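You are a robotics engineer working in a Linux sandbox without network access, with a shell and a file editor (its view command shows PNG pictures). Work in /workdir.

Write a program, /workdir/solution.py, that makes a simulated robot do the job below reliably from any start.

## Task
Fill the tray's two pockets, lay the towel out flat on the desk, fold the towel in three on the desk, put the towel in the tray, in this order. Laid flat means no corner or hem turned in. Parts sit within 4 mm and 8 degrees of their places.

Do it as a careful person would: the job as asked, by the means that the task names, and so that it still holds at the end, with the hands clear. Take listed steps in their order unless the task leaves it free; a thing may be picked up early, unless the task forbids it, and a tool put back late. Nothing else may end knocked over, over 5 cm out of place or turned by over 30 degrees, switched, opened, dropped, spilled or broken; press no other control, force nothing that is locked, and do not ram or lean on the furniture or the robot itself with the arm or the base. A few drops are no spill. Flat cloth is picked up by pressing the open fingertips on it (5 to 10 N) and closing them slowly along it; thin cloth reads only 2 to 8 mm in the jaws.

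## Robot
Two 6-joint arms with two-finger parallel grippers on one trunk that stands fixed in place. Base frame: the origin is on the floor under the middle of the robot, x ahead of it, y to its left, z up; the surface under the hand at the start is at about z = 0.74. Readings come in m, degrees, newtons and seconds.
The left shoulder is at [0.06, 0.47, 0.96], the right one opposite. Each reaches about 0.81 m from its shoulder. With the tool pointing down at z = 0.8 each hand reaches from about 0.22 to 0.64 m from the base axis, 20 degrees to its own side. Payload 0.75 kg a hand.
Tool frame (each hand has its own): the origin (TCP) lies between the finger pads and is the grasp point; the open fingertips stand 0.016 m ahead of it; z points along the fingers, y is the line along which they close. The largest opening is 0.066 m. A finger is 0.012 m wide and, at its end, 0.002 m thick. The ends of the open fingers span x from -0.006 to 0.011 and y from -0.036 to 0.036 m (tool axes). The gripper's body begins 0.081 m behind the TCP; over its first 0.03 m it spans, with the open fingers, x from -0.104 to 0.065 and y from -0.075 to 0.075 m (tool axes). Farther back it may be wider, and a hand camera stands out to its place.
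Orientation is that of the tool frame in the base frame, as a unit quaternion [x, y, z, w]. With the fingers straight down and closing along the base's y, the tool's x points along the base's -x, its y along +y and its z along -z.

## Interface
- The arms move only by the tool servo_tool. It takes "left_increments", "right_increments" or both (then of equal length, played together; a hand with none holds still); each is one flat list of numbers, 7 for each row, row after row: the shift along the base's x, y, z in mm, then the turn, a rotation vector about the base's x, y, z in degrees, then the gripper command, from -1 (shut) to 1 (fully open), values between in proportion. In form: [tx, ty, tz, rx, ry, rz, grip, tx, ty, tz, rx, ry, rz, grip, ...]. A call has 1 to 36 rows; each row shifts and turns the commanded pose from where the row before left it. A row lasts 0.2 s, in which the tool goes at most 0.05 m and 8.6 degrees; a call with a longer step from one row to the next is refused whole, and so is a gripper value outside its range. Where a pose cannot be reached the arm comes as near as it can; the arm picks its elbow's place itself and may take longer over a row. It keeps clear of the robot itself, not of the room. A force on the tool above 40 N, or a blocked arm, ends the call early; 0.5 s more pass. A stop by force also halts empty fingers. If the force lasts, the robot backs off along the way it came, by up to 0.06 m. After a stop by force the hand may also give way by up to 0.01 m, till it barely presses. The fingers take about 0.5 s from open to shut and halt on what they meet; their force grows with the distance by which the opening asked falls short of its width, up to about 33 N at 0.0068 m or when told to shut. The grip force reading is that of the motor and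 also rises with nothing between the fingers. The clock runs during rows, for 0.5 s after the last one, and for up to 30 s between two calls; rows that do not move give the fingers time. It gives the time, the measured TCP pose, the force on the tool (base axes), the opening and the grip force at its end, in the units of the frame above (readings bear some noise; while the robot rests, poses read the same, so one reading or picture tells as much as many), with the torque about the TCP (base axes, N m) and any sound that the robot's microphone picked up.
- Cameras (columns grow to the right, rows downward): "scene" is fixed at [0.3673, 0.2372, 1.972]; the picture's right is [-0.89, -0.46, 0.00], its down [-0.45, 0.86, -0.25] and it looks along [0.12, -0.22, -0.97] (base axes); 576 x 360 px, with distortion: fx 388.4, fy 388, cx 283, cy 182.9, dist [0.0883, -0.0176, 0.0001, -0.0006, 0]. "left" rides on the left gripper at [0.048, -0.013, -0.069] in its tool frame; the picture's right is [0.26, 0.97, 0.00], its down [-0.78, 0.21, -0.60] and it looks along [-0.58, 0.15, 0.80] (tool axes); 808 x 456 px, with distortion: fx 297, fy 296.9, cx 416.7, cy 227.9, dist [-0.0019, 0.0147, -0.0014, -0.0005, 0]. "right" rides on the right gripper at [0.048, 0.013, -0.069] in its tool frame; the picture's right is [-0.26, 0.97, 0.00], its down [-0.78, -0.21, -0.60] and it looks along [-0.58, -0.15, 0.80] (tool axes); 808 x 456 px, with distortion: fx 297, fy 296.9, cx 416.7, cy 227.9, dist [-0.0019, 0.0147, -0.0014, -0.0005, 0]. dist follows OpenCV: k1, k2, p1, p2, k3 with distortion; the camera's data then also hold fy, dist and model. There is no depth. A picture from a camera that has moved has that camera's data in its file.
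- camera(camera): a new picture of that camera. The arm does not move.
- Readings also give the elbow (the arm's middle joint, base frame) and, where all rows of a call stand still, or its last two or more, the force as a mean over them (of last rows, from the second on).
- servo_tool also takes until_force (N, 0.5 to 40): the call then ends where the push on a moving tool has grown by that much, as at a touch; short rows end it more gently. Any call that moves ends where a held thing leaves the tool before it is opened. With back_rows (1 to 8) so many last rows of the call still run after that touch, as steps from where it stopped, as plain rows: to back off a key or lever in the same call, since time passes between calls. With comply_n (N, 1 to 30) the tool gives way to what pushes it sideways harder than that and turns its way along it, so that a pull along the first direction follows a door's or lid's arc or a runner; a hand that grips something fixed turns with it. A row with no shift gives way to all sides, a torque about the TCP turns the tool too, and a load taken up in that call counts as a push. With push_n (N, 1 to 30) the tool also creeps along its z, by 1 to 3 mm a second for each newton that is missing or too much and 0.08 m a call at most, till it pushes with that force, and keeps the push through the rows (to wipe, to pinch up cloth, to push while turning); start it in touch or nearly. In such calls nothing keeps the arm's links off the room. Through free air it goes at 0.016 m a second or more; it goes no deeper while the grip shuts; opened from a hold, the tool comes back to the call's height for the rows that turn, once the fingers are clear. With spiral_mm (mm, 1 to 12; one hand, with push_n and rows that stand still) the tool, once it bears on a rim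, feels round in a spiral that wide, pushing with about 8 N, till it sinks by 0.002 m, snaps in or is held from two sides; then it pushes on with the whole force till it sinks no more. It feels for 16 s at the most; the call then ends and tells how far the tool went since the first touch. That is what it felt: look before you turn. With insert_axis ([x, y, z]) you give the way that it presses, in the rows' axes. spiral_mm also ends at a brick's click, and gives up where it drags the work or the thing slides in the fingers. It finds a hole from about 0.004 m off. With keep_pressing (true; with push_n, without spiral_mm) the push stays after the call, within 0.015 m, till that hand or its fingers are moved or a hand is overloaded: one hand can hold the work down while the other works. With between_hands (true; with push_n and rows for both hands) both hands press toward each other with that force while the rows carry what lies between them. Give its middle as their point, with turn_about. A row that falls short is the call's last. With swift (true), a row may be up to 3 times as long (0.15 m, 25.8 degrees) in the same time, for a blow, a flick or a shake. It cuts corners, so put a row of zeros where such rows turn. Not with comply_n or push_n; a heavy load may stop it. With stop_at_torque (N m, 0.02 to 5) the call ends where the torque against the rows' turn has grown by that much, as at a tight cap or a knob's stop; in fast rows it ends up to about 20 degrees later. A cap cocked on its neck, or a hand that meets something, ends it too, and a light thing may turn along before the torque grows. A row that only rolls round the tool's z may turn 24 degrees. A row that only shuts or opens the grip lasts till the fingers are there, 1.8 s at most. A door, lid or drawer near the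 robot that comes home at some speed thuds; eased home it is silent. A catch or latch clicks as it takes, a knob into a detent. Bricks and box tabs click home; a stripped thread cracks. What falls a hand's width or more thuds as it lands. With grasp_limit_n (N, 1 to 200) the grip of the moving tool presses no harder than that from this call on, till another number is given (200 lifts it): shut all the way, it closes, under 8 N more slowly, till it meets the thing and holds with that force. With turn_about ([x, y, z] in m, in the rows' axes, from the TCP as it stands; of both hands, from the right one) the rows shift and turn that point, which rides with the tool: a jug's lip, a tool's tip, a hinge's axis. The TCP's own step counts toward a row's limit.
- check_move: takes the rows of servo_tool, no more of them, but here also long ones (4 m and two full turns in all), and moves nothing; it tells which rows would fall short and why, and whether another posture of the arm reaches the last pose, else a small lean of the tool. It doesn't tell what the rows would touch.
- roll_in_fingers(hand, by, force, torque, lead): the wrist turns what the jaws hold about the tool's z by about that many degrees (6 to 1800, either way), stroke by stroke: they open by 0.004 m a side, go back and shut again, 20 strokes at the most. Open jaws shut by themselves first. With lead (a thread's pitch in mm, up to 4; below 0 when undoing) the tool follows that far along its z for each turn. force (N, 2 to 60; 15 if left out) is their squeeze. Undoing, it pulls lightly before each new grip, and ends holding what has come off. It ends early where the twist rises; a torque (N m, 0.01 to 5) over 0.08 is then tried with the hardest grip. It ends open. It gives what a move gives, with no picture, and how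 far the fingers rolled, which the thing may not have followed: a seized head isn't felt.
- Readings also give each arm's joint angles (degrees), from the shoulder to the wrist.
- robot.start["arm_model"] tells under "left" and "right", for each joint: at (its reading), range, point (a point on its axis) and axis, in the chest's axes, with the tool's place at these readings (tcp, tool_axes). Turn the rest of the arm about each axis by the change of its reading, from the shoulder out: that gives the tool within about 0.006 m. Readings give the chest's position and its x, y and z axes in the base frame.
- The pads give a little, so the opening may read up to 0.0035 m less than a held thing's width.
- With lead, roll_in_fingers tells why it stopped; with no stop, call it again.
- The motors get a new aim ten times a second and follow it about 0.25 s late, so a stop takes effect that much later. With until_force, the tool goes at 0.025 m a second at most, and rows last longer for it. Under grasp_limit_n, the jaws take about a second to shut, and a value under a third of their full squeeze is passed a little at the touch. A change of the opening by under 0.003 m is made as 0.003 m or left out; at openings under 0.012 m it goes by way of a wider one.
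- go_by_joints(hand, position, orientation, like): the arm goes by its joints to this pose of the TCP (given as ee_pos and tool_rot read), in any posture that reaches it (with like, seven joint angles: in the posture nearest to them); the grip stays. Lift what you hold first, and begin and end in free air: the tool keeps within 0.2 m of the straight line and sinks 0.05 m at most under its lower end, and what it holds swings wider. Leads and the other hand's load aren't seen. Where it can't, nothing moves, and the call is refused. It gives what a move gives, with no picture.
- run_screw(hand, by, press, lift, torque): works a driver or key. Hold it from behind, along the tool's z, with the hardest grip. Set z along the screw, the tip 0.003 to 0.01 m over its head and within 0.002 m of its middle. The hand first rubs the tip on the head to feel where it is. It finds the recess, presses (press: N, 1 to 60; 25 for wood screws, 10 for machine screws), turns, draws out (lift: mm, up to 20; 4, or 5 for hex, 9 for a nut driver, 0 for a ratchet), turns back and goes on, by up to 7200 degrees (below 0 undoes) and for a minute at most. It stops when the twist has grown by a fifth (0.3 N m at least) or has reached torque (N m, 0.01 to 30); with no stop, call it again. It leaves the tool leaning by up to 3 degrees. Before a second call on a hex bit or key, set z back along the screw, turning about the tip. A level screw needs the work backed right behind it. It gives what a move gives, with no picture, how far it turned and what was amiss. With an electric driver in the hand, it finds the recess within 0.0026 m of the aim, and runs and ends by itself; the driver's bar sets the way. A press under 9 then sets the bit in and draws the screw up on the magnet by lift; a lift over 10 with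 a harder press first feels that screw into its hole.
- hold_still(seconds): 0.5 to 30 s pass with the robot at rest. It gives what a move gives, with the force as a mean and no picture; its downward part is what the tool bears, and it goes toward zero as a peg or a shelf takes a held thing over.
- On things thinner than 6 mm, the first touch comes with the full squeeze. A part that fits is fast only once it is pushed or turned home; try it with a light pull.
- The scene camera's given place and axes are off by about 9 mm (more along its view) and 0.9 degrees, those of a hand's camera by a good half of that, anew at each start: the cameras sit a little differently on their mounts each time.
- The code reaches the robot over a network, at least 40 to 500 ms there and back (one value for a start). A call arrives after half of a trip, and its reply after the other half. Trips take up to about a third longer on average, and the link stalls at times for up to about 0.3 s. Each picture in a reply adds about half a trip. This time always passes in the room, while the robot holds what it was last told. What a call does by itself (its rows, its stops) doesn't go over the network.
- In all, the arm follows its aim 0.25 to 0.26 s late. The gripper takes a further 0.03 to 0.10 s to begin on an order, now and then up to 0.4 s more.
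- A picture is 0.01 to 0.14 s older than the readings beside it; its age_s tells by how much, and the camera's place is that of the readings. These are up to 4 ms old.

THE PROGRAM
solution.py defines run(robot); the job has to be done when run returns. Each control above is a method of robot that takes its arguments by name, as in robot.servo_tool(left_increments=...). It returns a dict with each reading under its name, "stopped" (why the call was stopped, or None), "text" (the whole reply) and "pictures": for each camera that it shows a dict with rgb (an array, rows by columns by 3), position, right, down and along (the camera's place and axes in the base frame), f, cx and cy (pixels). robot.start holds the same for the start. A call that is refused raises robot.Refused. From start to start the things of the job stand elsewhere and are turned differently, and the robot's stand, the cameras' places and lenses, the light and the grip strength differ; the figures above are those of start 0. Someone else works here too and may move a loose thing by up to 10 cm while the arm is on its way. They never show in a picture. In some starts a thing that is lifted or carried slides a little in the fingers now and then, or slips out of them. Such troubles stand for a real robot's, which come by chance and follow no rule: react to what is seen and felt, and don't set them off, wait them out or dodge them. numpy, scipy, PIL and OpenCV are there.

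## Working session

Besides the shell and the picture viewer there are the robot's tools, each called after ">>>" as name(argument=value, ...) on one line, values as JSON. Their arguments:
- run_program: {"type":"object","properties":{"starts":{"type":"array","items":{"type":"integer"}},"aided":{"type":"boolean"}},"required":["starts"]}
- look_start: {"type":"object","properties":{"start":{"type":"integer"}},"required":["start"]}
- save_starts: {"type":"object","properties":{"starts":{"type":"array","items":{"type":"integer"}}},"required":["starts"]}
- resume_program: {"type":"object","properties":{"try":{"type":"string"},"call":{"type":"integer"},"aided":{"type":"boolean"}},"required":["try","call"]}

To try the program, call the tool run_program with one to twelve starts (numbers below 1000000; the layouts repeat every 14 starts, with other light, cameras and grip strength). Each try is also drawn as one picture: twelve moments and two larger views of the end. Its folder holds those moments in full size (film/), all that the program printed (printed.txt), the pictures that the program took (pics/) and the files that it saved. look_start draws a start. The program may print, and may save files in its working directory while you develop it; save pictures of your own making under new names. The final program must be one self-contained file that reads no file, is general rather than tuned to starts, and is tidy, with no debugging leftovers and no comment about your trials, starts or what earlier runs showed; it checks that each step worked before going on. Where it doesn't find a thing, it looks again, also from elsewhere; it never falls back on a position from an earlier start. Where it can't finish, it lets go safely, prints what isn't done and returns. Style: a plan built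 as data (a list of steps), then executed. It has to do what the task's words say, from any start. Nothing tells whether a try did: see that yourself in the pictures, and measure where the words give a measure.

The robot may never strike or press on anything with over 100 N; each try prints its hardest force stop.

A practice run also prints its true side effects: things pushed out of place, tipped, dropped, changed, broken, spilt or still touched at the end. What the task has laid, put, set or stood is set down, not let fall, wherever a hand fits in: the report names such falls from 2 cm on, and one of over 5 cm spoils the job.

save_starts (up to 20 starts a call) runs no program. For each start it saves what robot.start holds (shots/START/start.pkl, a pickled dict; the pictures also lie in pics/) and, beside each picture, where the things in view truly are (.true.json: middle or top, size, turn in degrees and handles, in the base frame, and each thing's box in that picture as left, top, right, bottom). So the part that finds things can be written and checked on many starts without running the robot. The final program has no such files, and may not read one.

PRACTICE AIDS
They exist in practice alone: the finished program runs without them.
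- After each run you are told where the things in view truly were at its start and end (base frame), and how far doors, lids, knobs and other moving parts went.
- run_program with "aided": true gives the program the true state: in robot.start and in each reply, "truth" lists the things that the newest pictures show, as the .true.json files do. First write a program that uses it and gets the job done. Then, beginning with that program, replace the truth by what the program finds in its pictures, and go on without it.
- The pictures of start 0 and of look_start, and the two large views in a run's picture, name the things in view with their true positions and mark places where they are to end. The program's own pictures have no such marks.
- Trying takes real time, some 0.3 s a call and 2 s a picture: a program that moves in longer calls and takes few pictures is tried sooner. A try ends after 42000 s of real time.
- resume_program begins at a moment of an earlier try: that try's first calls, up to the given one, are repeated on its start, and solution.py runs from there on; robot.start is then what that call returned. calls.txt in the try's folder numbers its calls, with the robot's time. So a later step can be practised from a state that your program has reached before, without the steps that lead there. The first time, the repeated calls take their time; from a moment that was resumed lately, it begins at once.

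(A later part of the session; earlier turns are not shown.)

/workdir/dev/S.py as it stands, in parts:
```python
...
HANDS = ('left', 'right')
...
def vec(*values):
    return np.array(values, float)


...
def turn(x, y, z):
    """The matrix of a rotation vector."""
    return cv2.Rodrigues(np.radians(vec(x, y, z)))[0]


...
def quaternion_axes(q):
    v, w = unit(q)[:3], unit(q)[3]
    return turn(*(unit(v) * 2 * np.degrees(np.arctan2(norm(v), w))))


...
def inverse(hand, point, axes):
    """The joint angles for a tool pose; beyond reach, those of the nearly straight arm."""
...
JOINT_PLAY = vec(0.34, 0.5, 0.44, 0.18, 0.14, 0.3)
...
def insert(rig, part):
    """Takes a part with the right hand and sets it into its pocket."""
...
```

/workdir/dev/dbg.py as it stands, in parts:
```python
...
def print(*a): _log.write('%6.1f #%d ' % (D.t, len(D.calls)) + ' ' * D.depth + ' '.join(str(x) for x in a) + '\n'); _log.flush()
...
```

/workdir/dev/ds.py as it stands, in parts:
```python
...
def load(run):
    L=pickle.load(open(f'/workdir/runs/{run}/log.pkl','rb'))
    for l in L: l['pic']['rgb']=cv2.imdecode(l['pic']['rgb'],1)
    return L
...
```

>>> run_program(starts=[21,22,23,24,25,26,27,28,29,30,31,32], aided=true)

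```text
start 21: the program ran to its end; ended at 137 s after 94 calls; force stops 0; side effects: none; picture: runs/013_start21/film.png
truly, at the start (base frame, m): bath salts jar middle [0.226, 0.287, 0.773], turned -133.0 degrees; wrapped soap middle [0.308, 0.324, 0.765], turned -34.0 degrees; towel middle [0.487, 0.305, 0.76], its own corners [[0.51, 0.372, 0.743], [0.387, 0.316, 0.743], [0.574, 0.177, 0.743], [0.484, 0.396, 0.76]], 29% lying open; desk top [0.449, 0.01, 0.74], turned -90.0 degrees; tray top [0.428, -0.335, 0.745], turned -90.0 degrees; gift tray middle [0.395, -0.335, 0.757], turned -90.0 degrees
truly, at the end (base frame, m): bath salts jar middle [0.234, -0.288, 0.778], turned 157.0 degrees; wrapped soap middle [0.234, -0.374, 0.77], turned -90.0 degrees; towel middle [0.487, 0.305, 0.76], its own corners [[0.51, 0.372, 0.743], [0.387, 0.316, 0.743], [0.574, 0.177, 0.743], [0.484, 0.396, 0.76]], 29% lying open; desk top [0.449, 0.01, 0.74], turned -90.0 degrees; tray top [0.428, -0.335, 0.745], turned -90.0 degrees; gift tray middle [0.395, -0.335, 0.757], turned -90.0 degrees

start 22: the program ran to its end; ended at 179 s after 93 calls; force stops 0; side effects: none; picture: runs/013_start22/film.png
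truly, at the start (base frame, m): bath salts jar middle [0.268, 0.32, 0.773], turned 138.0 degrees; wrapped soap middle [0.344, 0.433, 0.765], turned 58.0 degrees; towel middle [0.458, 0.356, 0.758], its own corners [[0.379, 0.374, 0.743], [0.361, 0.32, 0.744], [0.596, 0.259, 0.743], [0.465, 0.484, 0.743]], 33% lying open; desk top [0.449, 0.01, 0.74], turned -90.0 degrees; tray top [0.428, -0.335, 0.745], turned -90.0 degrees; gift tray middle [0.395, -0.335, 0.757], turned -90.0 degrees
truly, at the end (base frame, m): bath salts jar middle [0.233, -0.286, 0.778], turned 119.0 degrees; wrapped soap middle [0.233, -0.372, 0.77], turned -89.0 degrees; towel middle [0.457, 0.356, 0.758], its own corners [[0.378, 0.374, 0.743], [0.361, 0.319, 0.744], [0.596, 0.259, 0.743], [0.465, 0.484, 0.743]], 33% lying open; desk top [0.449, 0.01, 0.74], turned -90.0 degrees; tray top [0.428, -0.335, 0.745], turned -90.0 degrees; gift tray middle [0.395, -0.335, 0.757], turned -90.0 degrees

start 23: the program ran to its end; ended at 158 s after 90 calls; force stops 0; side effects: none; picture: runs/013_start23/film.png
truly, at the start (base frame, m): bath salts jar middle [0.301, 0.316, 0.773], turned -104.0 degrees; wrapped soap middle [0.394, 0.422, 0.765], turned 32.0 degrees; towel middle [0.533, 0.283, 0.76], its own corners [[0.529, 0.35, 0.743], [0.438, 0.253, 0.743], [0.641, 0.15, 0.743], [0.583, 0.395, 0.754]], 30% lying open; desk top [0.499, 0.01, 0.74], turned -90.0 degrees; tray top [0.478, -0.335, 0.745], turned -90.0 degrees; gift tray middle [0.445, -0.335, 0.757], turned -90.0 degrees
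truly, at the end (base frame, m): bath salts jar middle [0.284, -0.286, 0.778], turned -141.0 degrees; wrapped soap middle [0.283, -0.374, 0.77], turned -90.0 degrees; towel middle [0.533, 0.283, 0.76], its own corners [[0.529, 0.35, 0.743], [0.438, 0.253, 0.743], [0.641, 0.15, 0.743], [0.583, 0.395, 0.754]], 30% lying open; desk top [0.499, 0.01, 0.74], turned -90.0 degrees; tray top [0.478, -0.335, 0.745], turned -90.0 degrees; gift tray middle [0.445, -0.335, 0.757], turned -90.0 degrees

start 24: the program ran to its end; ended at 194 s after 120 calls; force stops 0; side effects: none; picture: runs/013_start24/film.png
truly, at the start (base frame, m): bath salts jar middle [0.319, 0.304, 0.773], turned -172.0 degrees; wrapped soap middle [0.308, 0.41, 0.765], turned 52.0 degrees; towel middle [0.553, 0.315, 0.76], its own corners [[0.515, 0.391, 0.743], [0.467, 0.261, 0.743], [0.699, 0.277, 0.744], [0.489, 0.382, 0.757]], 29% lying open; desk top [0.499, 0.01, 0.74], turned -90.0 degrees; tray top [0.478, -0.335, 0.745], turned -90.0 degrees; gift tray middle [0.445, -0.335, 0.757], turned -90.0 degrees
truly, at the end (base frame, m): bath salts jar middle [0.283, -0.286, 0.778], turned 151.0 degrees; wrapped soap middle [0.283, -0.372, 0.77], turned -90.0 degrees; towel middle [0.553, 0.315, 0.76], its own corners [[0.515, 0.391, 0.743], [0.467, 0.261, 0.743], [0.699, 0.277, 0.744], [0.489, 0.382, 0.757]], 29% lying open; desk top [0.499, 0.01, 0.74], turned -90.0 degrees; tray top [0.478, -0.335, 0.745], turned -90.0 degrees; gift tray middle [0.445, -0.335, 0.757], turned -90.0 degrees

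start 25: the program ran to its end; ended at 174 s after 100 calls; force stops 0; side effects: none; picture: runs/013_start25/film.png
truly, at the start (base frame, m): bath salts jar middle [0.365, 0.293, 0.773], turned -128.0 degrees; wrapped soap middle [0.312, 0.433, 0.765], turned -126.0 degrees; towel middle [0.551, 0.338, 0.759], its own corners [[0.57, 0.421, 0.743], [0.452, 0.333, 0.743], [0.64, 0.188, 0.743], [0.602, 0.444, 0.758]], 34% lying open; desk top [0.499, 0.01, 0.74], turned -90.0 degrees; tray top [0.478, -0.335, 0.745], turned -90.0 degrees; gift tray middle [0.445, -0.335, 0.757], turned -90.0 degrees
truly, at the end (base frame, m): bath salts jar middle [0.283, -0.287, 0.778], turned -164.0 degrees; wrapped soap middle [0.283, -0.374, 0.77], turned 90.0 degrees; towel middle [0.551, 0.338, 0.759], its own corners [[0.57, 0.421, 0.743], [0.452, 0.333, 0.743], [0.64, 0.188, 0.743], [0.602, 0.444, 0.758]], 34% lying open; desk top [0.499, 0.01, 0.74], turned -90.0 degrees; tray top [0.478, -0.335, 0.745], turned -90.0 degrees; gift tray middle [0.445, -0.335, 0.757], turned -90.0 degrees

start 26: the program ran to its end; ended at 168 s after 93 calls; force stops 0; side effects: none; picture: runs/013_start26/film.png
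truly, at the start (base frame, m): bath salts jar middle [0.39, 0.45, 0.773], turned 153.0 degrees; wrapped soap middle [0.309, 0.41, 0.765], turned 48.0 degrees; towel middle [0.478, 0.272, 0.758], its own corners [[0.472, 0.342, 0.743], [0.384, 0.241, 0.743], [0.595, 0.148, 0.743], [0.504, 0.384, 0.76]], 32% lying open; desk top [0.499, 0.01, 0.74], turned -90.0 degrees; tray top [0.478, -0.335, 0.745], turned -90.0 degrees; gift tray middle [0.445, -0.335, 0.757], turned -90.0 degrees
truly, at the end (base frame, m): bath salts jar middle [0.283, -0.287, 0.778], turned 86.0 degrees; wrapped soap middle [0.283, -0.374, 0.77], turned -90.0 degrees; towel middle [0.478, 0.272, 0.758], its own corners [[0.472, 0.342, 0.743], [0.384, 0.241, 0.743], [0.595, 0.148, 0.743], [0.504, 0.384, 0.76]], 32% lying open; desk top [0.499, 0.01, 0.74], turned -90.0 degrees; tray top [0.478, -0.335, 0.745], turned -90.0 degrees; gift tray middle [0.445, -0.335, 0.757], turned -90.0 degrees

start 27: the program ran to its end; ended at 163 s after 77 calls; force stops 0; side effects: none; picture: runs/013_start27/film.png
truly, at the start (base frame, m): bath salts jar middle [0.398, 0.288, 0.773], turned 6.0 degrees; wrapped soap middle [0.343, 0.398, 0.765], turned 31.0 degrees; towel middle [0.648, 0.273, 0.759], its own corners [[0.644, 0.341, 0.743], [0.547, 0.255, 0.743], [0.753, 0.139, 0.743], [0.678, 0.385, 0.743]], 33% lying open; desk top [0.549, -0.04, 0.74], turned -90.0 degrees; tray top [0.528, -0.385, 0.745], turned -90.0 degrees; gift tray middle [0.495, -0.385, 0.757], turned -90.0 degrees
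truly, at the end (base frame, m): bath salts jar middle [0.398, 0.288, 0.773], turned 6.0 degrees; wrapped soap middle [0.343, 0.398, 0.765], turned 31.0 degrees; towel middle [0.648, 0.273, 0.759], its own corners [[0.644, 0.341, 0.743], [0.547, 0.255, 0.743], [0.753, 0.139, 0.743], [0.678, 0.385, 0.743]], 33% lying open; desk top [0.549, -0.04, 0.74], turned -90.0 degrees; tray top [0.528, -0.385, 0.745], turned -90.0 degrees; gift tray middle [0.495, -0.385, 0.757], turned -90.0 degrees

start 28: the program ran to its end; ended at 148 s after 94 calls; force stops 0; side effects: none; picture: runs/013_start28/film.png
truly, at the start (base frame, m): bath salts jar middle [0.303, 0.163, 0.773], turned 178.0 degrees; wrapped soap middle [0.385, 0.344, 0.765], turned -104.0 degrees; towel middle [0.63, 0.278, 0.761], its own corners [[0.619, 0.344, 0.743], [0.543, 0.234, 0.743], [0.751, 0.171, 0.743], [0.646, 0.396, 0.76]], 29% lying open; desk top [0.549, -0.04, 0.74], turned -90.0 degrees; tray top [0.528, -0.385, 0.745], turned -90.0 degrees
truly, at the end (base frame, m): bath salts jar middle [0.335, -0.337, 0.778], turned 159.0 degrees; wrapped soap middle [0.333, -0.423, 0.77], turned -90.0 degrees; towel middle [0.63, 0.278, 0.761], its own corners [[0.619, 0.344, 0.743], [0.543, 0.234, 0.743], [0.751, 0.171, 0.743], [0.646, 0.396, 0.76]], 29% lying open; desk top [0.549, -0.04, 0.74], turned -90.0 degrees; tray top [0.528, -0.385, 0.745], turned -90.0 degrees; gift tray middle [0.495, -0.385, 0.757], turned -90.0 degrees

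start 29: the program ran to its end; ended at 166 s after 92 calls; force stops 0; side effects: none; picture: runs/013_start29/film.png
truly, at the start (base frame, m): bath salts jar middle [0.286, 0.282, 0.773], turned -143.0 degrees; wrapped soap middle [0.426, 0.446, 0.765], turned 98.0 degrees; towel middle [0.536, 0.324, 0.759], its own corners [[0.538, 0.388, 0.743], [0.437, 0.311, 0.743], [0.636, 0.196, 0.743], [0.548, 0.436, 0.765]], 30% lying open; desk top [0.499, 0.01, 0.74], turned -90.0 degrees; tray top [0.478, -0.335, 0.745], turned -90.0 degrees
truly, at the end (base frame, m): bath salts jar middle [0.284, -0.286, 0.778], turned -174.0 degrees; wrapped soap middle [0.284, -0.372, 0.77], turned 90.0 degrees; towel middle [0.536, 0.324, 0.759], its own corners [[0.538, 0.388, 0.743], [0.437, 0.311, 0.743], [0.636, 0.196, 0.743], [0.548, 0.436, 0.765]], 30% lying open; desk top [0.499, 0.01, 0.74], turned -90.0 degrees; tray top [0.478, -0.335, 0.745], turned -90.0 degrees; gift tray middle [0.445, -0.335, 0.757], turned -90.0 degrees

start 30: the program ran to its end; ended at 167 s after 105 calls; force stops 0; side effects: none; picture: runs/013_start30/film.png
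truly, at the start (base frame, m): bath salts jar middle [0.344, 0.301, 0.773], turned 113.0 degrees; wrapped soap middle [0.343, 0.421, 0.765], turned -51.0 degrees; towel middle [0.55, 0.368, 0.759], its own corners [[0.528, 0.442, 0.743], [0.452, 0.323, 0.743], [0.695, 0.3, 0.743], [0.498, 0.439, 0.76]], 31% lying open; desk top [0.499, 0.01, 0.74], turned -90.0 degrees; tray top [0.478, -0.335, 0.745], turned -90.0 degrees; gift tray middle [0.445, -0.335, 0.757], turned -90.0 degrees
truly, at the end (base frame, m): bath salts jar middle [0.284, -0.287, 0.778], turned 78.0 degrees; wrapped soap middle [0.284, -0.374, 0.77], turned -90.0 degrees; towel middle [0.55, 0.368, 0.759], its own corners [[0.528, 0.442, 0.743], [0.452, 0.323, 0.743], [0.695, 0.3, 0.743], [0.498, 0.439, 0.76]], 31% lying open; desk top [0.499, 0.01, 0.74], turned -90.0 degrees; tray top [0.478, -0.335, 0.745], turned -90.0 degrees; gift tray middle [0.445, -0.335, 0.757], turned -90.0 degrees

start 31: the program ran to its end; ended at 163 s after 98 calls; force stops 0; side effects: none; picture: runs/013_start31/film.png
truly, at the start (base frame, m): bath salts jar middle [0.403, 0.402, 0.773], turned -59.0 degrees; wrapped soap middle [0.3, 0.389, 0.765], turned -1.0 degrees; towel middle [0.549, 0.274, 0.759], its own corners [[0.556, 0.348, 0.743], [0.448, 0.266, 0.743], [0.645, 0.129, 0.743], [0.597, 0.386, 0.757]], 33% lying open; desk top [0.499, 0.01, 0.74], turned -90.0 degrees; tray top [0.478, -0.335, 0.745], turned -90.0 degrees; gift tray middle [0.445, -0.335, 0.757], turned -90.0 degrees
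truly, at the end (base frame, m): bath salts jar middle [0.286, -0.287, 0.778], turned -108.0 degrees; wrapped soap middle [0.284, -0.373, 0.77], turned -90.0 degrees; towel middle [0.549, 0.274, 0.759], its own corners [[0.556, 0.348, 0.743], [0.448, 0.266, 0.743], [0.645, 0.129, 0.743], [0.597, 0.386, 0.757]], 33% lying open; desk top [0.499, 0.01, 0.74], turned -90.0 degrees; tray top [0.478, -0.335, 0.745], turned -90.0 degrees; gift tray middle [0.445, -0.335, 0.757], turned -90.0 degrees

start 32: the program ran to its end; ended at 169 s after 93 calls; force stops 0; side effects: none; picture: runs/013_start32/film.png
truly, at the start (base frame, m): bath salts jar middle [0.334, 0.278, 0.773], turned 91.0 degrees; wrapped soap middle [0.284, 0.439, 0.765], turned 98.0 degrees; towel middle [0.552, 0.306, 0.76], its own corners [[0.52, 0.36, 0.743], [0.475, 0.242, 0.743], [0.687, 0.297, 0.743], [0.484, 0.371, 0.745]], 27% lying open; desk top [0.499, 0.01, 0.74], turned -90.0 degrees; tray top [0.478, -0.335, 0.745], turned -90.0 degrees; gift tray middle [0.445, -0.335, 0.757], turned -90.0 degrees
truly, at the end (base frame, m): bath salts jar middle [0.285, -0.286, 0.778], turned 55.0 degrees; wrapped soap middle [0.284, -0.374, 0.77], turned 90.0 degrees; towel middle [0.552, 0.306, 0.76], its own corners [[0.52, 0.36, 0.743], [0.475, 0.242, 0.743], [0.687, 0.297, 0.743], [0.484, 0.371, 0.745]], 27% lying open; desk top [0.499, 0.01, 0.74], turned -90.0 degrees; tray top [0.478, -0.335, 0.745], turned -90.0 degrees; gift tray middle [0.445, -0.335, 0.757], turned -90.0 degrees
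```

```bash
cd /workdir; grep -H "Could\|STOP\|SHORT\|Not done\|Trace\|REFUS" runs/013*/log.txt | cut -c10-210; cut -c1-200 runs/013_start27/log.txt | head -12; grep -H "sight.*right.*pocket off" runs/013*/log.txt | cut -c10-200; grep -H "sight.*None" runs/013*/log.txt | cut -c10-150
```

```text
start24/log.txt:  61.4 #36 Could not set the jar into its pocket: the fingers do not get down beside the jar.
start24/log.txt:  84.7 #50 Could not set the jar into its pocket: the fingers do not get down beside the jar.
start27/log.txt:  42.9 #25 Could not set the jar into its pocket: the jar is no longer where it was.
start27/log.txt:  64.0 #35 Could not set the jar into its pocket: the jar is no longer where it was.
start27/log.txt:  85.2 #45 Could not set the jar into its pocket: the jar is no longer where it was.
start27/log.txt: 106.0 #55 Could not set the jar into its pocket: the jar is no longer where it was.
start27/log.txt: 134.8 #65 Could not set the jar into its pocket: the jar is no longer where it was.
start27/log.txt: 156.6 #75 Could not set the jar into its pocket: the jar is no longer where it was.
start27/log.txt: 163.0 #77 Not done: bring the jar to the right hand; set the jar into its pocket; bring the soap to the right hand; set the soap into its pocket
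start30/log.txt: 129.4 #78 Could not set the soap into its pocket: the fingers do not get down beside the soap.
   0.0 #0 > survey 
  25.8 #17 < survey = None tray [ 0.492 -0.386  0.043] desk [ 0.248  0.844 -0.536  0.455] TRUE ([0.495, -0.385, 0.757], -90.0) 
  25.8 #17 > bring  jar
  25.8 #17  > find  jar
  30.4 #19   < sight  jar scene = P([ 278.  -514.1  773.5] tilt 0.0 yaw 0.0 sup 0.90) TRUE [398. 288. 773.] tilt 0 yaw 6.0 [0.9s]
  30.4 #19 > insert  jar
  30.4 #19  > pick  right jar
  34.2 #21   < sight  jar right = None TRUE [398. 288. 773.] tilt 0 yaw 6.0 [2.9s]
  38.7 #23   < sight  jar right = None TRUE [398. 288. 773.] tilt 0 yaw 6.0 [2.5s]
  42.9 #25   < sight  jar right = None TRUE [398. 288. 773.] tilt 0 yaw 6.0 [3.5s]
  42.9 #25 Could not set the jar into its pocket: the jar is no longer where it was.
  42.9 #25 > free_hands 
start21/log.txt:  79.0 #55  < sight  jar right = P([ 233.  -297.   774.4] tilt 2.4 yaw 90.0 sup 0.71) TRUE [ 234. -288.  779.] tilt 0 yaw 157.0 pocket off [ 0. -1.] [1.2s]
start21/log.txt: 137.3 #94  < sight  soap right = P([ 230.7 -382.2  769.9] tilt 1.0 yaw 90.1 sup 0.99) TRUE [ 234. -374.  770.] tilt 0 yaw -90.0 pocket off [ 0. -1.] [0.5s]
start22/log.txt:  99.2 #53  < sight  jar right = P([ 245.3 -293.4  776.8] tilt 4.2 yaw 90.1 sup 0.88) TRUE [ 233. -286.  779.] tilt 0 yaw 119.0 pocket off [-1.  1.] [0.8s]
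start22/log.txt: 177.7 #93  < sight  soap right = P([ 242.6 -379.8  770.9] tilt 1.0 yaw 89.9 sup 0.98) TRUE [ 233. -372.  770.] tilt 0 yaw -89.0 pocket off [-1.  1.] [0.7s]
start23/log.txt:  92.5 #54  < sight  jar right = P([ 283.6 -285.9  779.3] tilt 1.6 yaw 90.0 sup 0.72) TRUE [ 284. -286.  779.] tilt 0 yaw -141.0 pocket off [-0.  1.] [0.9s]
start23/log.txt: 157.0 #90  < sight  soap right = P([ 282.5 -373.1  770.4] tilt 0.8 yaw 90.1 sup 0.99) TRUE [ 283. -374.  770.] tilt 0 yaw -90.0 pocket off [-1. -1.] [0.8s]
start24/log.txt: 132.0 #83  < sight  jar right = P([ 283.8 -287.2  775.3] tilt 1.6 yaw 90.0 sup 0.93) TRUE [ 283. -286.  779.] tilt 0 yaw 151.0 pocket off [-1.  1.] [1.3s]
start24/log.txt: 194.0 #120  < sight  soap right = P([ 283.6 -373.4  771.2] tilt 1.2 yaw 90.0 sup 0.99) TRUE [ 283. -372.  770.] tilt 0 yaw -90.0 pocket off [-1.  1.] [0.7s]
start25/log.txt:  83.9 #56  < sight  jar right = P([ 293.1 -294.   776.2] tilt 1.7 yaw 90.0 sup 0.46) TRUE [ 283. -286.  779.] tilt 0 yaw -164.0 pocket off [-1.  1.] [2.9s]
start25/log.txt: 174.2 #100  < sight  soap right = P([ 291.9 -380.   770. ] tilt 0.7 yaw 90.0 sup 0.98) TRUE [ 283. -374.  770.] tilt 0 yaw 90.0 pocket off [-1. -1.] [0.5s]
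start26/log.txt:  98.7 #57  < sight  jar right = P([ 286.1 -289.6  774.3] tilt 2.0 yaw 90.0 sup 0.57) TRUE [ 283. -287.  779.] tilt 0 yaw 86.0 pocket off [-1.  0.] [4.6s]
start26/log.txt: 167.6 #93  < sight  soap right = P([ 285.5 -376.   771.7] tilt 0.9 yaw 90.0 sup 0.99) TRUE [ 283. -374.  770.] tilt 0 yaw -90.0 pocket off [-1. -1.] [0.6s]
start28/log.txt:  76.2 #53  < sight  jar right = P([ 333.4 -336.2  775.7] tilt 1.5 yaw 90.0 sup 0.70) TRUE [ 335. -337.  779.] tilt 0 yaw 159.0 pocket off [ 1. -0.] [0.7s]
start28/log.txt: 147.8 #94  < sight  soap right = P([ 331.2 -422.6  770.4] tilt 1.3 yaw 90.0 sup 0.99) TRUE [ 333. -423.  770.] tilt 0 yaw -90.0 pocket off [-1.  0.] [0.7s]
start29/log.txt:  92.4 #52  < sight  jar right = P([ 284.9 -285.8  773.3] tilt 2.0 yaw 90.0 sup 0.69) TRUE [ 284. -286.  779.] tilt 0 yaw -174.0 pocket off [-0.  1.] [1.2s]
start29/log.txt: 165.5 #92  < sight  soap right = P([ 283.9 -371.8  770.4] tilt 0.5 yaw 90.0 sup 0.99) TRUE [ 284. -372.  770.] tilt 0 yaw 90.0 pocket off [-0.  1.] [0.5s]
start30/log.txt:  90.5 #59  < sight  jar right = P([ 288.7 -291.5  777.1] tilt 2.2 yaw 90.0 sup 0.59) TRUE [ 284. -287.  779.] tilt 0 yaw 78.0 pocket off [-0.  0.] [3.6s]
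start30/log.txt: 166.6 #105  < sight  soap right = P([ 288.  -378.9  770.5] tilt 2.0 yaw 90.1 sup 0.99) TRUE [ 284. -374.  770.] tilt 0 yaw -90.0 pocket off [-0. -1.] [0.7s]
start31/log.txt:  97.2 #58  < sight  jar right = P([ 291.2 -294.1  775.6] tilt 1.0 yaw 90.1 sup 0.80) TRUE [ 286. -287.  779.] tilt 0 yaw -108.0 pocket off [2. 0.] [1.4s]
start31/log.txt: 162.4 #98  < sight  soap right = P([ 287.9 -380.1  770.7] tilt 0.9 yaw 90.1 sup 0.99) TRUE [ 284. -373.  770.] tilt 0 yaw -90.0 pocket off [-0.  0.] [0.7s]
start32/log.txt:  97.7 #55  < sight  jar right = P([ 289.4 -286.8  779.8] tilt 0.7 yaw 90.0 sup 0.87) TRUE [ 285. -286.  779.] tilt 0 yaw 55.0 pocket off [1. 1.] [1.1s]
start32/log.txt: 168.1 #93  < sight  soap right = P([ 287.8 -373.6  771. ] tilt 1.3 yaw 90.0 sup 0.99) TRUE [ 284. -374.  770.] tilt 0 yaw 90.0 pocket off [-0. -1.] [0.7s]
start24/log.txt:  68.0 #40   < sight  jar scene = None TRUE [304.  -3. 774.] tilt 0 yaw 158.0 [1.0s]
start24/log.txt:  91.3 #54   < sight  jar scene = None TRUE [304.  -3. 774.] tilt 0 yaw 158.0 [0.8s]
start25/log.txt:  27.0 #19   < sight  jar scene = None TRUE [365. 293. 773.] tilt 0 yaw -128.0 [1.1s]
start25/log.txt:  96.0 #62   < sight  soap left = None TRUE [288. 343. 765.] tilt 0 yaw -124.0 [21.0s]
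start27/log.txt:  34.2 #21   < sight  jar right = None TRUE [398. 288. 773.] tilt 0 yaw 6.0 [2.9s]
start27/log.txt:  38.7 #23   < sight  jar right = None TRUE [398. 288. 773.] tilt 0 yaw 6.0 [2.5s]
start27/log.txt:  42.9 #25   < sight  jar right = None TRUE [398. 288. 773.] tilt 0 yaw 6.0 [3.5s]
start27/log.txt:  54.8 #31   < sight  jar right = None TRUE [398. 288. 773.] tilt 0 yaw 6.0 [3.1s]
start27/log.txt:  59.5 #33   < sight  jar right = None TRUE [398. 288. 773.] tilt 0 yaw 6.0 [2.8s]
start27/log.txt:  64.0 #35   < sight  jar right = None TRUE [398. 288. 773.] tilt 0 yaw 6.0 [3.6s]
start27/log.txt:  75.8 #41   < sight  jar right = None TRUE [398. 288. 773.] tilt 0 yaw 6.0 [3.2s]
start27/log.txt:  80.8 #43   < sight  jar right = None TRUE [398. 288. 773.] tilt 0 yaw 6.0 [2.8s]
start27/log.txt:  85.2 #45   < sight  jar right = None TRUE [398. 288. 773.] tilt 0 yaw 6.0 [2.3s]
start27/log.txt:  95.6 #51   < sight  jar right = None TRUE [398. 288. 773.] tilt 0 yaw 6.0 [3.5s]
start27/log.txt: 100.8 #53   < sight  jar right = None TRUE [398. 288. 773.] tilt 0 yaw 6.0 [3.6s]
start27/log.txt: 106.0 #55   < sight  jar right = None TRUE [398. 288. 773.] tilt 0 yaw 6.0 [3.5s]
start27/log.txt: 117.8 #61   < sight  jar right = None TRUE [398. 288. 773.] tilt 0 yaw 6.0 [11.7s]
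start27/log.txt: 131.2 #63   < sight  jar right = None TRUE [398. 288. 773.] tilt 0 yaw 6.0 [2.0s]
start27/log.txt: 134.8 #65   < sight  jar right = None TRUE [398. 288. 773.] tilt 0 yaw 6.0 [3.3s]
start27/log.txt: 146.8 #71   < sight  jar right = None TRUE [398. 288. 773.] tilt 0 yaw 6.0 [3.3s]
start27/log.txt: 151.8 #73   < sight  jar right = None TRUE [398. 288. 773.] tilt 0 yaw 6.0 [3.2s]
start27/log.txt: 156.6 #75   < sight  jar right = None TRUE [398. 288. 773.] tilt 0 yaw 6.0 [3.7s]
start30/log.txt:  54.6 #34   < sight  jar right = None TRUE [287. -62. 774.] tilt 0 yaw 83.0 [6.4s]
```

View /workdir/dev/v.png

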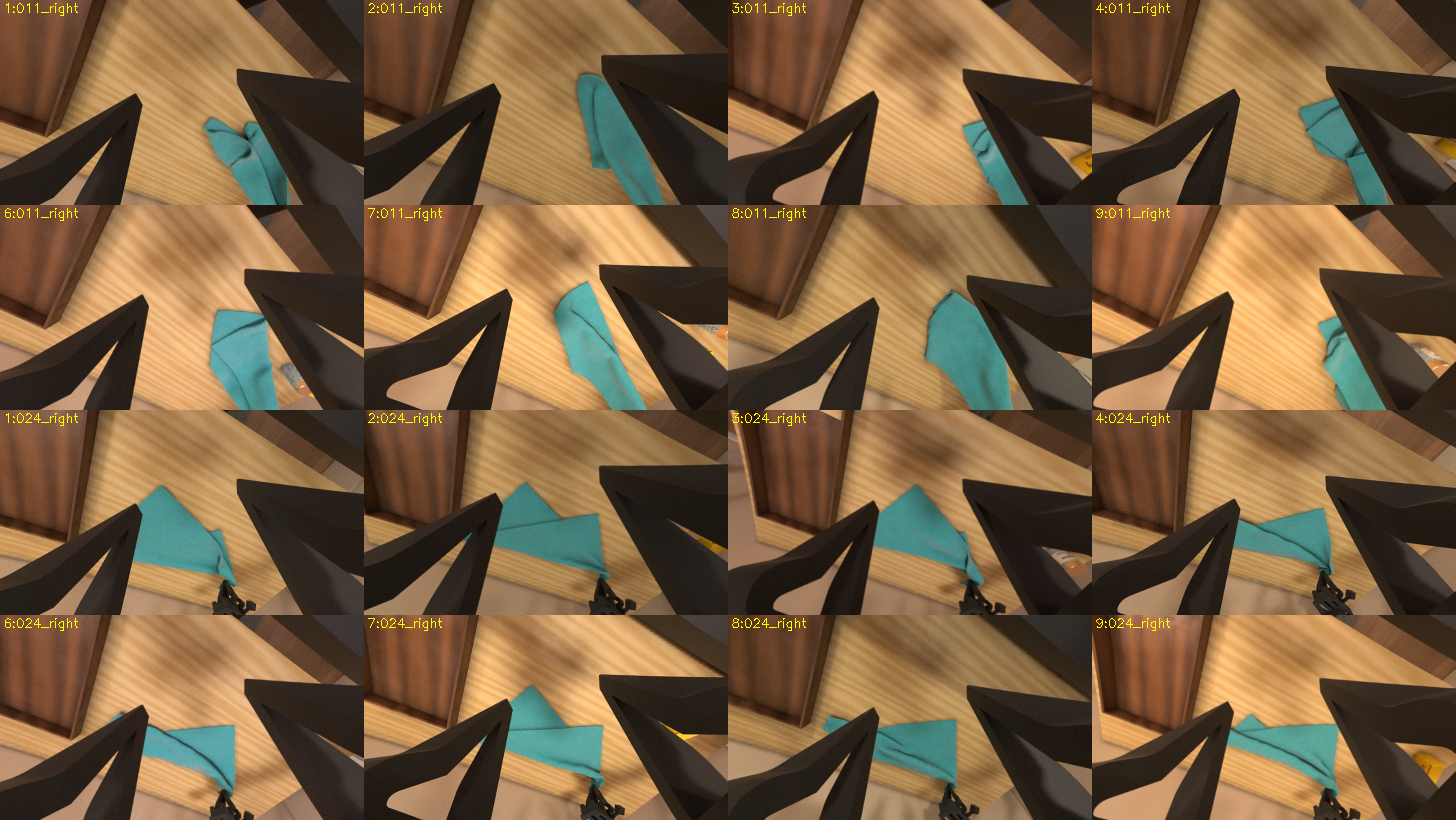

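```bash
cd /workdir && cut -c1-200 runs/013_start24/log.txt | sed -n 10,42p; cut -c1-200 runs/013_start30/log.txt | grep -B8 -A12 "Could"; cut -c1-200 runs/013_start25/log.txt | grep -B3 -A4 "21.0s"; grep -h "regard" runs/013*/log.txt | sed 's/.*right) room//' | grep "pocket off" | awk '{print}' | cut -c45-200 | grep -v "off \[ *[45][0-9]" | head -30
```

```text
  39.2 #24  > set_down  left jar P([ 3.1  0.  18.2] tilt 0.3 yaw 147.5 sup 0.00) [0.3 0. ] -62.949 0.000
  47.2 #28 > insert  jar
  50.7 #29  > pick  right jar
  54.4 #31   < sight  jar right = P([304.3  -5.  773.5] tilt 0.0 yaw 0.0 sup 0.96) TRUE [304.  -3. 774.] tilt 0 yaw 158.0 [0.7s]
  61.4 #36   settle 4 [ 2.8 -4.3 -3.2] [-0.4 -0.3 -0.6]
  61.4 #36 Could not set the jar into its pocket: the fingers do not get down beside the jar.
  61.4 #36 > free_hands 
  64.5 #38 > bring  jar
  64.5 #38  > find  jar
  68.0 #40   < sight  jar scene = None TRUE [304.  -3. 774.] tilt 0 yaw 158.0 [1.0s]
  72.2 #42   < sight  jar left = P([304.5  -6.1 773.5] tilt 0.0 yaw 0.0 sup 0.65) TRUE [304.  -3. 774.] tilt 0 yaw 158.0 [0.9s]
  72.2 #42 > insert  jar
  75.5 #43  > pick  right jar
  77.8 #45   < sight  jar right = P([304.8  -4.5 773.5] tilt 0.0 yaw 0.0 sup 0.97) TRUE [304.  -3. 774.] tilt 0 yaw 158.0 [0.6s]
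  84.7 #50   settle 4 [-1.7  4.6  1.6] [0.4 0.4 0.5]
  84.7 #50 Could not set the jar into its pocket: the fingers do not get down beside the jar.
  84.7 #50 > free_hands 
  87.8 #52 > bring  jar
  87.8 #52  > find  jar
  91.3 #54   < sight  jar scene = None TRUE [304.  -3. 774.] tilt 0 yaw 158.0 [0.8s]
  95.3 #56   < sight  jar left = P([304.5  -5.9 773.5] tilt 0.0 yaw 0.0 sup 0.64) TRUE [304.  -3. 774.] tilt 0 yaw 158.0 [1.0s]
  95.3 #56 > insert  jar
  98.7 #57  > pick  right jar
 101.0 #59   < sight  jar right = P([304.8  -4.4 773.5] tilt 0.0 yaw 0.0 sup 0.96) TRUE [304.  -3. 774.] tilt 0 yaw 158.0 [0.8s]
 108.1 #64   settle 4 [-2.1  1.7 -0.7] [ 0.4  0.2 -0.2]
 110.9 #66  < pick = P([ 4.   0.  16.8] tilt 0.2 yaw -117.3 sup 0.00)  
 113.8 #68  < regard_grip  jar P([ 4.   0.  16.8] tilt 0.2 yaw -117.3 sup 0.00) = (P([ 4.1  0.1 16.9] tilt 0.9 yaw -117.2 sup 0.00), right) room P([ 331.6 -177.2  793.9] tilt 0.2 yaw -7.4 sup 0.00) es
 117.9 #71  < regard_grip  jar P([ 4.1  0.1 16.9] tilt 0.9 yaw -117.2 sup 0.00) = (P([ 4.1  0.4 17. ] tilt 1.7 yaw -117.2 sup 0.00), right) room P([ 331.2 -319.7  830.2] tilt 0.5 yaw -8.1 sup 0.00) es
 117.9 #71  < refit_tray  right (jar, P([ 330.9 -319.3  830.3] tilt 0.4 yaw -8.1 sup 0.00)) = True tray [ 0.445 -0.336  0.039] desk [ 0.2    0.795 -0.485  0.502] TRUE ([0.445, -0.335, 0.757], -90.0) [
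 121.2 #74  < regard_grip  jar P([ 4.1  0.4 17. ] tilt 1.7 yaw -117.2 sup 0.00) = (P([ 3.7 -0.  17.4] tilt 1.6 yaw -117.1 sup 0.00), right) room P([ 285.6 -289.4  805.6] tilt 0.6 yaw -7.7 sup 0.00) es
 126.1 #78  settle 4 [ 0.1 -1.9 -0.2] [ 0.   0.2 -0.3]
 132.0 #83  < sight  jar right = P([ 283.8 -287.2  775.3] tilt 1.6 yaw 90.0 sup 0.93) TRUE [ 283. -286.  779.] tilt 0 yaw 151.0 pocket off [-1.  1.] [1.3s]
 132.0 #83 > bring  soap
 100.3 #63   < sight  soap left = P([346.8 420.  765. ] tilt 0.0 yaw 128.6 sup 1.00) TRUE [343. 421. 765.] tilt 0 yaw -51.0 [0.7s]
 102.5 #64   settle 0 [ 0.9 -1.   0. ] [ 0.3 -0.2  0.1]
 105.4 #66  < pick = P([ 4.8  0.  17. ] tilt 0.2 yaw 0.0 sup 0.00)  
 105.4 #66  > set_down  left soap P([ 4.8  0.  17. ] tilt 0.2 yaw 0.0 sup 0.00) [0.3 0. ] -117.051 0.000
 115.0 #70 > insert  soap
 119.4 #71  > pick  right soap
 123.0 #73   < sight  soap right = P([301.9  -4.7 765. ] tilt 0.0 yaw 62.9 sup 0.98) TRUE [295.   0. 765.] tilt 0 yaw -117.0 [0.8s]
 129.4 #78   settle 4 [ 2.  -4.4 -4.1] [ 0.1 -0.  -0.3]
 129.4 #78 Could not set the soap into its pocket: the fingers do not get down beside the soap.
 129.4 #78 > free_hands 
 132.4 #80 > bring  soap
 132.4 #80  > find  soap
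 135.8 #82   < sight  soap scene = P([298.   -2.7 765. ] tilt 0.0 yaw 62.7 sup 0.80) TRUE [295.   0. 765.] tilt 0 yaw -117.0 [0.2s]
 135.8 #82 > insert  soap
 135.8 #82  > pick  right soap
 139.8 #84   < sight  soap right = P([302.4  -4.9 765. ] tilt 0.0 yaw 62.8 sup 0.95) TRUE [295.   0. 765.] tilt 0 yaw -117.0 [0.7s]
 146.0 #89   settle 4 [ 2.5 -1.2 -1.5] [-0.5 -0.   0.1]
 149.0 #91  < pick = P([ 3.6  0.  15.5] tilt 0.1 yaw 180.0 sup 0.00)  
 151.6 #93  < regard_grip  soap P([ 3.6  0.  15.5] tilt 0.1 yaw 180.0 sup 0.00) = (P([ 3.8 -0.5 12.8] tilt 0.7 yaw 179.8 sup 0.00), right) room P([ 346.8 -181.9  788.4] tilt 2.5 yaw 89.5 sup 0.00) est
 155.8 #96  < regard_grip  soap P([ 3.8 -0.5 12.8] tilt 0.7 yaw 179.8 sup 0.00) = (P([ 4.1 -0.3 12.3] tilt 0.6 yaw -179.9 sup 0.00), right) room P([ 346.7 -376.9  823.5] tilt 0.5 yaw 89.7 sup 0.00) es
 155.8 #96  < refit_tray  right (soap, P([ 346.7 -377.8  823.8] tilt 0.4 yaw 89.8 sup 0.00)) = True tray [ 0.449 -0.34   0.069] desk [ 0.205  0.802 -0.489  0.502] TRUE ([0.445, -0.335, 0.757], -90.0) 
  89.6 #58   < sight  soap scene = P([321.5 429.7 765. ] tilt 0.0 yaw 55.3 sup 0.78) TRUE [312. 433. 765.] tilt 0 yaw -126.0 [0.5s]
  89.6 #58  > pick  left soap
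  93.0 #60   < sight  soap left = P([312.5 396.  765. ] tilt 0.0 yaw 54.0 sup 0.99) TRUE [300. 389. 765.] tilt 0 yaw -126.0 [1.1s]
  96.0 #62   < sight  soap left = None TRUE [288. 343. 765.] tilt 0 yaw -124.0 [21.0s]
 118.3 #64   < sight  soap left = P([291.3 341.2 765. ] tilt 0.0 yaw 38.5 sup 0.79) TRUE [288. 343. 765.] tilt 0 yaw -124.0 [1.5s]
 121.8 #66   < sight  soap left = P([296.3 338.1 765. ] tilt 0.0 yaw 56.1 sup 0.99) TRUE [288. 343. 765.] tilt 0 yaw -124.0 [0.7s]
 126.3 #69   settle 2 [ 0.5  0.5 -0.1] [-0.4  0.2  0. ]
 129.3 #71  < pick = P([ 4.2  0.  16.9] tilt 0.2 yaw 180.0 sup 0.00)  
sup 0.00) est off [ 1.1 -1.4] TRUE [ 235. -289.  805.] tilt 1 yaw 157.0 pocket off [ 1. -2.] [0.3s]
sup 0.00) est off [-1.8 -0.5] TRUE [ 232. -374.  794.] tilt 1 yaw -90.0 pocket off [-2. -1.] [0.1s]
sup 0.00) est off [ 2.2 -1. ] TRUE [ 234. -287.  807.] tilt 2 yaw 119.0 pocket off [0. 0.] [0.2s]
sup 0.00) est off [60.9  3.8] TRUE [ 294. -369.  822.] tilt 1 yaw -90.0 pocket off [60.  4.] [0.2s]
sup 0.00) est off [-0.6 -0.1] TRUE [ 233. -373.  795.] tilt 0 yaw -90.0 pocket off [-1.  0.] [0.2s]
sup 0.00) est off [ 0.9 -1.6] TRUE [ 285. -289.  806.] tilt 2 yaw -140.0 pocket off [ 1. -2.] [0.3s]
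sup 0.00) est off [ 0.8 -3. ] TRUE [ 285. -377.  795.] tilt 1 yaw -91.0 pocket off [ 1. -4.] [0.1s]
sup 0.00) est off [ 1.8 -1.2] TRUE [ 285. -288.  806.] tilt 2 yaw 151.0 pocket off [ 1. -1.] [0.2s]
sup 0.00) est off [-1.2  0.3] TRUE [ 282. -373.  796.] tilt 1 yaw -90.0 pocket off [-2.  0.] [0.2s]
sup 0.00) est off [ 1.2 -1.3] TRUE [ 285. -287.  805.] tilt 1 yaw -164.0 pocket off [1. 0.] [0.2s]
sup 0.00) est off [-1.4 -0.5] TRUE [ 282. -374.  796.] tilt 1 yaw 90.0 pocket off [-2. -1.] [0.2s]
sup 0.00) est off [-1.3 -0.3] TRUE [ 282. -287.  806.] tilt 2 yaw 86.0 pocket off [-2.  0.] [0.2s]
sup 0.00) est off [-0.5 -0.2] TRUE [ 283. -374.  793.] tilt 1 yaw -90.0 pocket off [-1. -1.] [0.2s]
sup 0.00) est off [ 0.  -1.5] TRUE [ 334. -339.  805.] tilt 2 yaw 159.0 pocket off [ 0. -2.] [0.3s]
sup 0.00) est off [-1. -1.] TRUE [ 332. -425.  795.] tilt 1 yaw -90.0 pocket off [-2. -2.] [0.2s]
sup 0.00) est off [0.7 0.8] TRUE [ 284. -286.  804.] tilt 2 yaw -174.0 pocket off [-0.  1.] [0.2s]
sup 0.00) est off [-0.1 -2.1] TRUE [ 283. -375.  795.] tilt 1 yaw 90.0 pocket off [-1. -2.] [0.2s]
sup 0.00) est off [ 1.3 -1.3] TRUE [ 285. -289.  804.] tilt 1 yaw 78.0 pocket off [ 1. -2.] [0.2s]
sup 0.00) est off [-1.3 -1.2] TRUE [ 282. -375.  796.] tilt 1 yaw -90.0 pocket off [-2. -2.] [0.2s]
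 sup 0.00) est off [-0.3 -0. ] TRUE [ 284. -287.  805.] tilt 1 yaw -108.0 pocket off [-0.  0.] [0.2s]
sup 0.00) est off [-1.1 -0.7] TRUE [ 282. -374.  795.] tilt 2 yaw -89.0 pocket off [-2. -1.] [0.2s]
sup 0.00) est off [ 3.3 -0.1] TRUE [ 287. -287.  802.] tilt 2 yaw 54.0 pocket off [3. 0.] [0.3s]
sup 0.00) est off [-1.1 -0.3] TRUE [ 282. -374.  796.] tilt 0 yaw 90.0 pocket off [-2. -1.] [0.1s]
```

```bash
cd /workdir && grep -h settle runs/013*/log.txt | awk '{print $4}' | sort | uniq -c; cat > dev/t6.py <<'EOF'
import sys,pickle; sys.path.insert(0,'/workdir/dev')
from S import *
np.set_printoptions(precision=2,suppress=True,linewidth=200)
for s in map(int,sys.argv[2:]):
    L=pickle.load(open(f'/workdir/runs/{sys.argv[1]}_start{s}/log.pkl','rb'))
    for h in HANDS:
        cmd=(vec(*L['start'][h+'_ee_pos']),quaternion_axes(L['start'][h+'_tool_rot'])); prev=None; E=[[] for _ in range(6)]
        for name,kw,r in L['calls']:
            if name!='servo_tool' or h+'_increments' not in kw: continue
            rows=np.array(kw[h+'_increments']).reshape(-1,7)
            for w in rows: cmd=(cmd[0]+w[:3]/1000,turn(*w[3:6])@cmd[1])
            qc=inverse(h,*cmd); qm=inverse(h,vec(*r[h+'_ee_pos']),quaternion_axes(r[h+'_tool_rot']))
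            if prev is not None and len(rows)==2:
                dc,dm=qc-prev[0],qm-prev[1]
                for j in range(6):
                    if abs(dc[j])>1.9*JOINT_PLAY[j] and abs(dc[j])<3: E[j].append((dc[j]-dm[j])*np.sign(dc[j])/2)
                if s==24 and h=='right': print(dc,dm)
            prev=(qc,qm)
        print(s,h,[ (round(float(np.median(e)),2),len(e)) if e else None for e in E])
EOF
python3 dev/t6.py 013 21 22 23 24 25 26 28 29 30 31 32
```

```text
     10 0
     16 1
      8 2
      7 3
     28 4
21 left [(0.32, 2), (0.59, 1), None, (-0.26, 1), (0.11, 1), (0.36, 1)]
21 right [(0.26, 8), (0.43, 5), (0.37, 11), (0.03, 8), (0.08, 8), (0.19, 11)]
22 left [None, None, None, None, None, None]
22 right [(0.19, 11), (0.51, 6), (0.43, 8), (0.13, 10), (-0.05, 11), (0.27, 8)]
23 left [(0.27, 1), (0.5, 1), None, (-0.02, 1), (0.16, 1), (-0.06, 1)]
23 right [(0.26, 8), (0.52, 4), (0.23, 6), (0.07, 9), (-0.03, 8), (0.17, 9)]
24 left [(0.21, 2), (0.39, 2), None, (-0.1, 1), (-0.05, 2), (0.15, 2)]
[ 1.23  0.64 -2.15 -0.54  0.82 -1.26] [ 1.1   0.48 -0.82 -0.15  0.55 -0.91]
[-1.18  0.18 -0.51 -0.06  0.07  0.94] [-0.79  0.38 -0.99 -0.29  0.37  0.48]
[ 0.93 -1.25  1.45  0.61 -0.67 -0.76] [ 0.56 -0.02  0.47  0.39 -0.51 -0.27]
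[-0.96 -0.19  0.04 -0.5   0.47  0.7 ] [-0.79  0.08  0.18 -0.12  0.46  0.03]
[-0.7  -1.08 -1.26  0.45  0.63 -0.76] [-0.51 -0.09 -0.3   0.41  0.3  -0.6 ]
[ 1.09  0.01 -0.12 -0.69  0.13  1.04] [ 0.81  0.01 -0.15 -0.36  0.07  0.39]
[-1.02 -0.04  0.96  0.26  0.02  0.07] [-0.64  0.04  0.33  0.04  0.13  0.24]
[ 0.94 -0.05 -1.16 -0.03 -0.42 -0.79] [ 0.72 -0.04 -0.68 -0.15 -0.4  -0.11]
[-0.53 -1.13 -0.47  0.77  0.56 -1.24] [-0.3   0.07 -0.06  1.12  0.33 -1.31]
[ 0.74 -0.19  0.45 -1.11 -0.06  1.27] [ 0.44 -0.03  0.32 -1.19 -0.06  1.23]
[-0.86 -0.15 -1.21  0.84  0.11 -1.13] [-0.52 -0.02 -0.76  0.72  0.25 -0.85]
[ 1.02 -0.17  1.36 -0.63 -0.47  0.91] [ 0.71  0.05  0.21 -0.51 -0.11  0.37]
[ 0.92  0.66 -0.5   0.25  0.14  0.77] [ 0.53  1.03 -0.12  0.52  0.31  0.39]
[-0.95 -1.37 -0.63 -0.58 -0.29 -0.73] [-0.5  -0.09 -0.73 -0.27 -0.2  -0.55]
[ 0.93 -0.26  1.5   0.33  0.01  0.98] [ 0.61 -0.77  0.92  0.38  0.04  0.73]
[-1.08  1.45 -1.15 -0.6  -0.04 -0.96] [-0.47  0.38 -0.05 -0.85 -0.11 -0.06]
[0. 0. 0. 0. 0. 0.] [ 0.11  0.2   0.21 -0.25 -0.5   0.  ]
[-0.62  0.34 -1.94  0.53  1.12 -0.95] [-0.39  0.32 -0.88  0.39  0.89 -0.43]
[ 1.01  0.03 -0.18 -0.62 -0.16  0.71] [ 0.48  0.12 -0.32  0.    0.2  -0.2 ]
[-0.8  -1.09  1.03 -0.26 -0.36  0.33] [-0.24 -0.04  0.53 -0.54 -0.61  0.68]
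[ 0.77 -0.06 -1.27  0.68  0.63 -1.01] [ 0.27  0.03 -0.46  0.47  0.46 -0.52]
[-1.52  0.47  0.04  1.84 -0.76 -2.75] [-1.    0.41  0.2   1.16 -0.74 -2.1 ]
[ 0.84  0.03 -1.03  0.07  0.3   0.78] [ 0.56  0.1  -0.28 -0.08  0.29  0.79]
[-1.07 -0.83  1.01  0.26 -0.53 -1.29] [-0.46 -0.08  0.25  0.23 -0.49 -0.33]
[0. 0. 0. 0. 0. 0.] [ 0.15  0.35  0.03 -0.19 -0.18  0.32]
24 right [(0.19, 21), (0.57, 6), (0.39, 14), (0.1, 15), (0.06, 14), (0.24, 21)]
25 left [(0.14, 1), (0.48, 1), (0.4, 3), (-0.13, 3), (0.13, 3), (-0.18, 3)]
25 right [(0.2, 9), (0.63, 2), (0.33, 7), (0.15, 6), (0.08, 8), (0.18, 5)]
26 left [(0.24, 3), (0.56, 2), (0.43, 4), (0.13, 4), (0.06, 4), (0.14, 4)]
26 right [(0.27, 7), (0.51, 4), (0.4, 7), (0.04, 7), (0.12, 7), (0.36, 7)]
28 left [(0.15, 1), (0.57, 1), (0.29, 1), (-0.19, 1), (0.01, 1), (0.4, 1)]
28 right [(0.12, 9), (0.61, 2), (0.27, 7), (-0.01, 9), (-0.02, 8), (0.29, 8)]
29 left [(0.29, 2), (0.66, 1), None, (0.09, 3), (0.09, 2), (0.26, 2)]
29 right [(0.26, 6), (0.65, 2), (0.43, 6), (0.12, 8), (0.01, 6), (0.21, 6)]
30 left [(0.13, 3), (0.5, 2), (0.42, 1), (0.21, 1), (-0.03, 4), (0.01, 4)]
30 right [(0.14, 12), (0.56, 2), (0.39, 9), (0.09, 8), (-0.01, 12), (0.19, 9)]
31 left [(0.27, 4), (0.41, 3), (0.54, 2), (0.23, 1), (-0.02, 4), (0.31, 3)]
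31 right [(0.27, 6), (0.38, 4), (0.33, 4), (0.07, 4), (-0.02, 13), (0.2, 8)]
32 left [None, None, (0.25, 1), None, (-0.01, 1), (-0.25, 1)]
32 right [(0.29, 7), (0.55, 5), (0.36, 5), (0.15, 7), (0.0, 10), (0.18, 7)]
```

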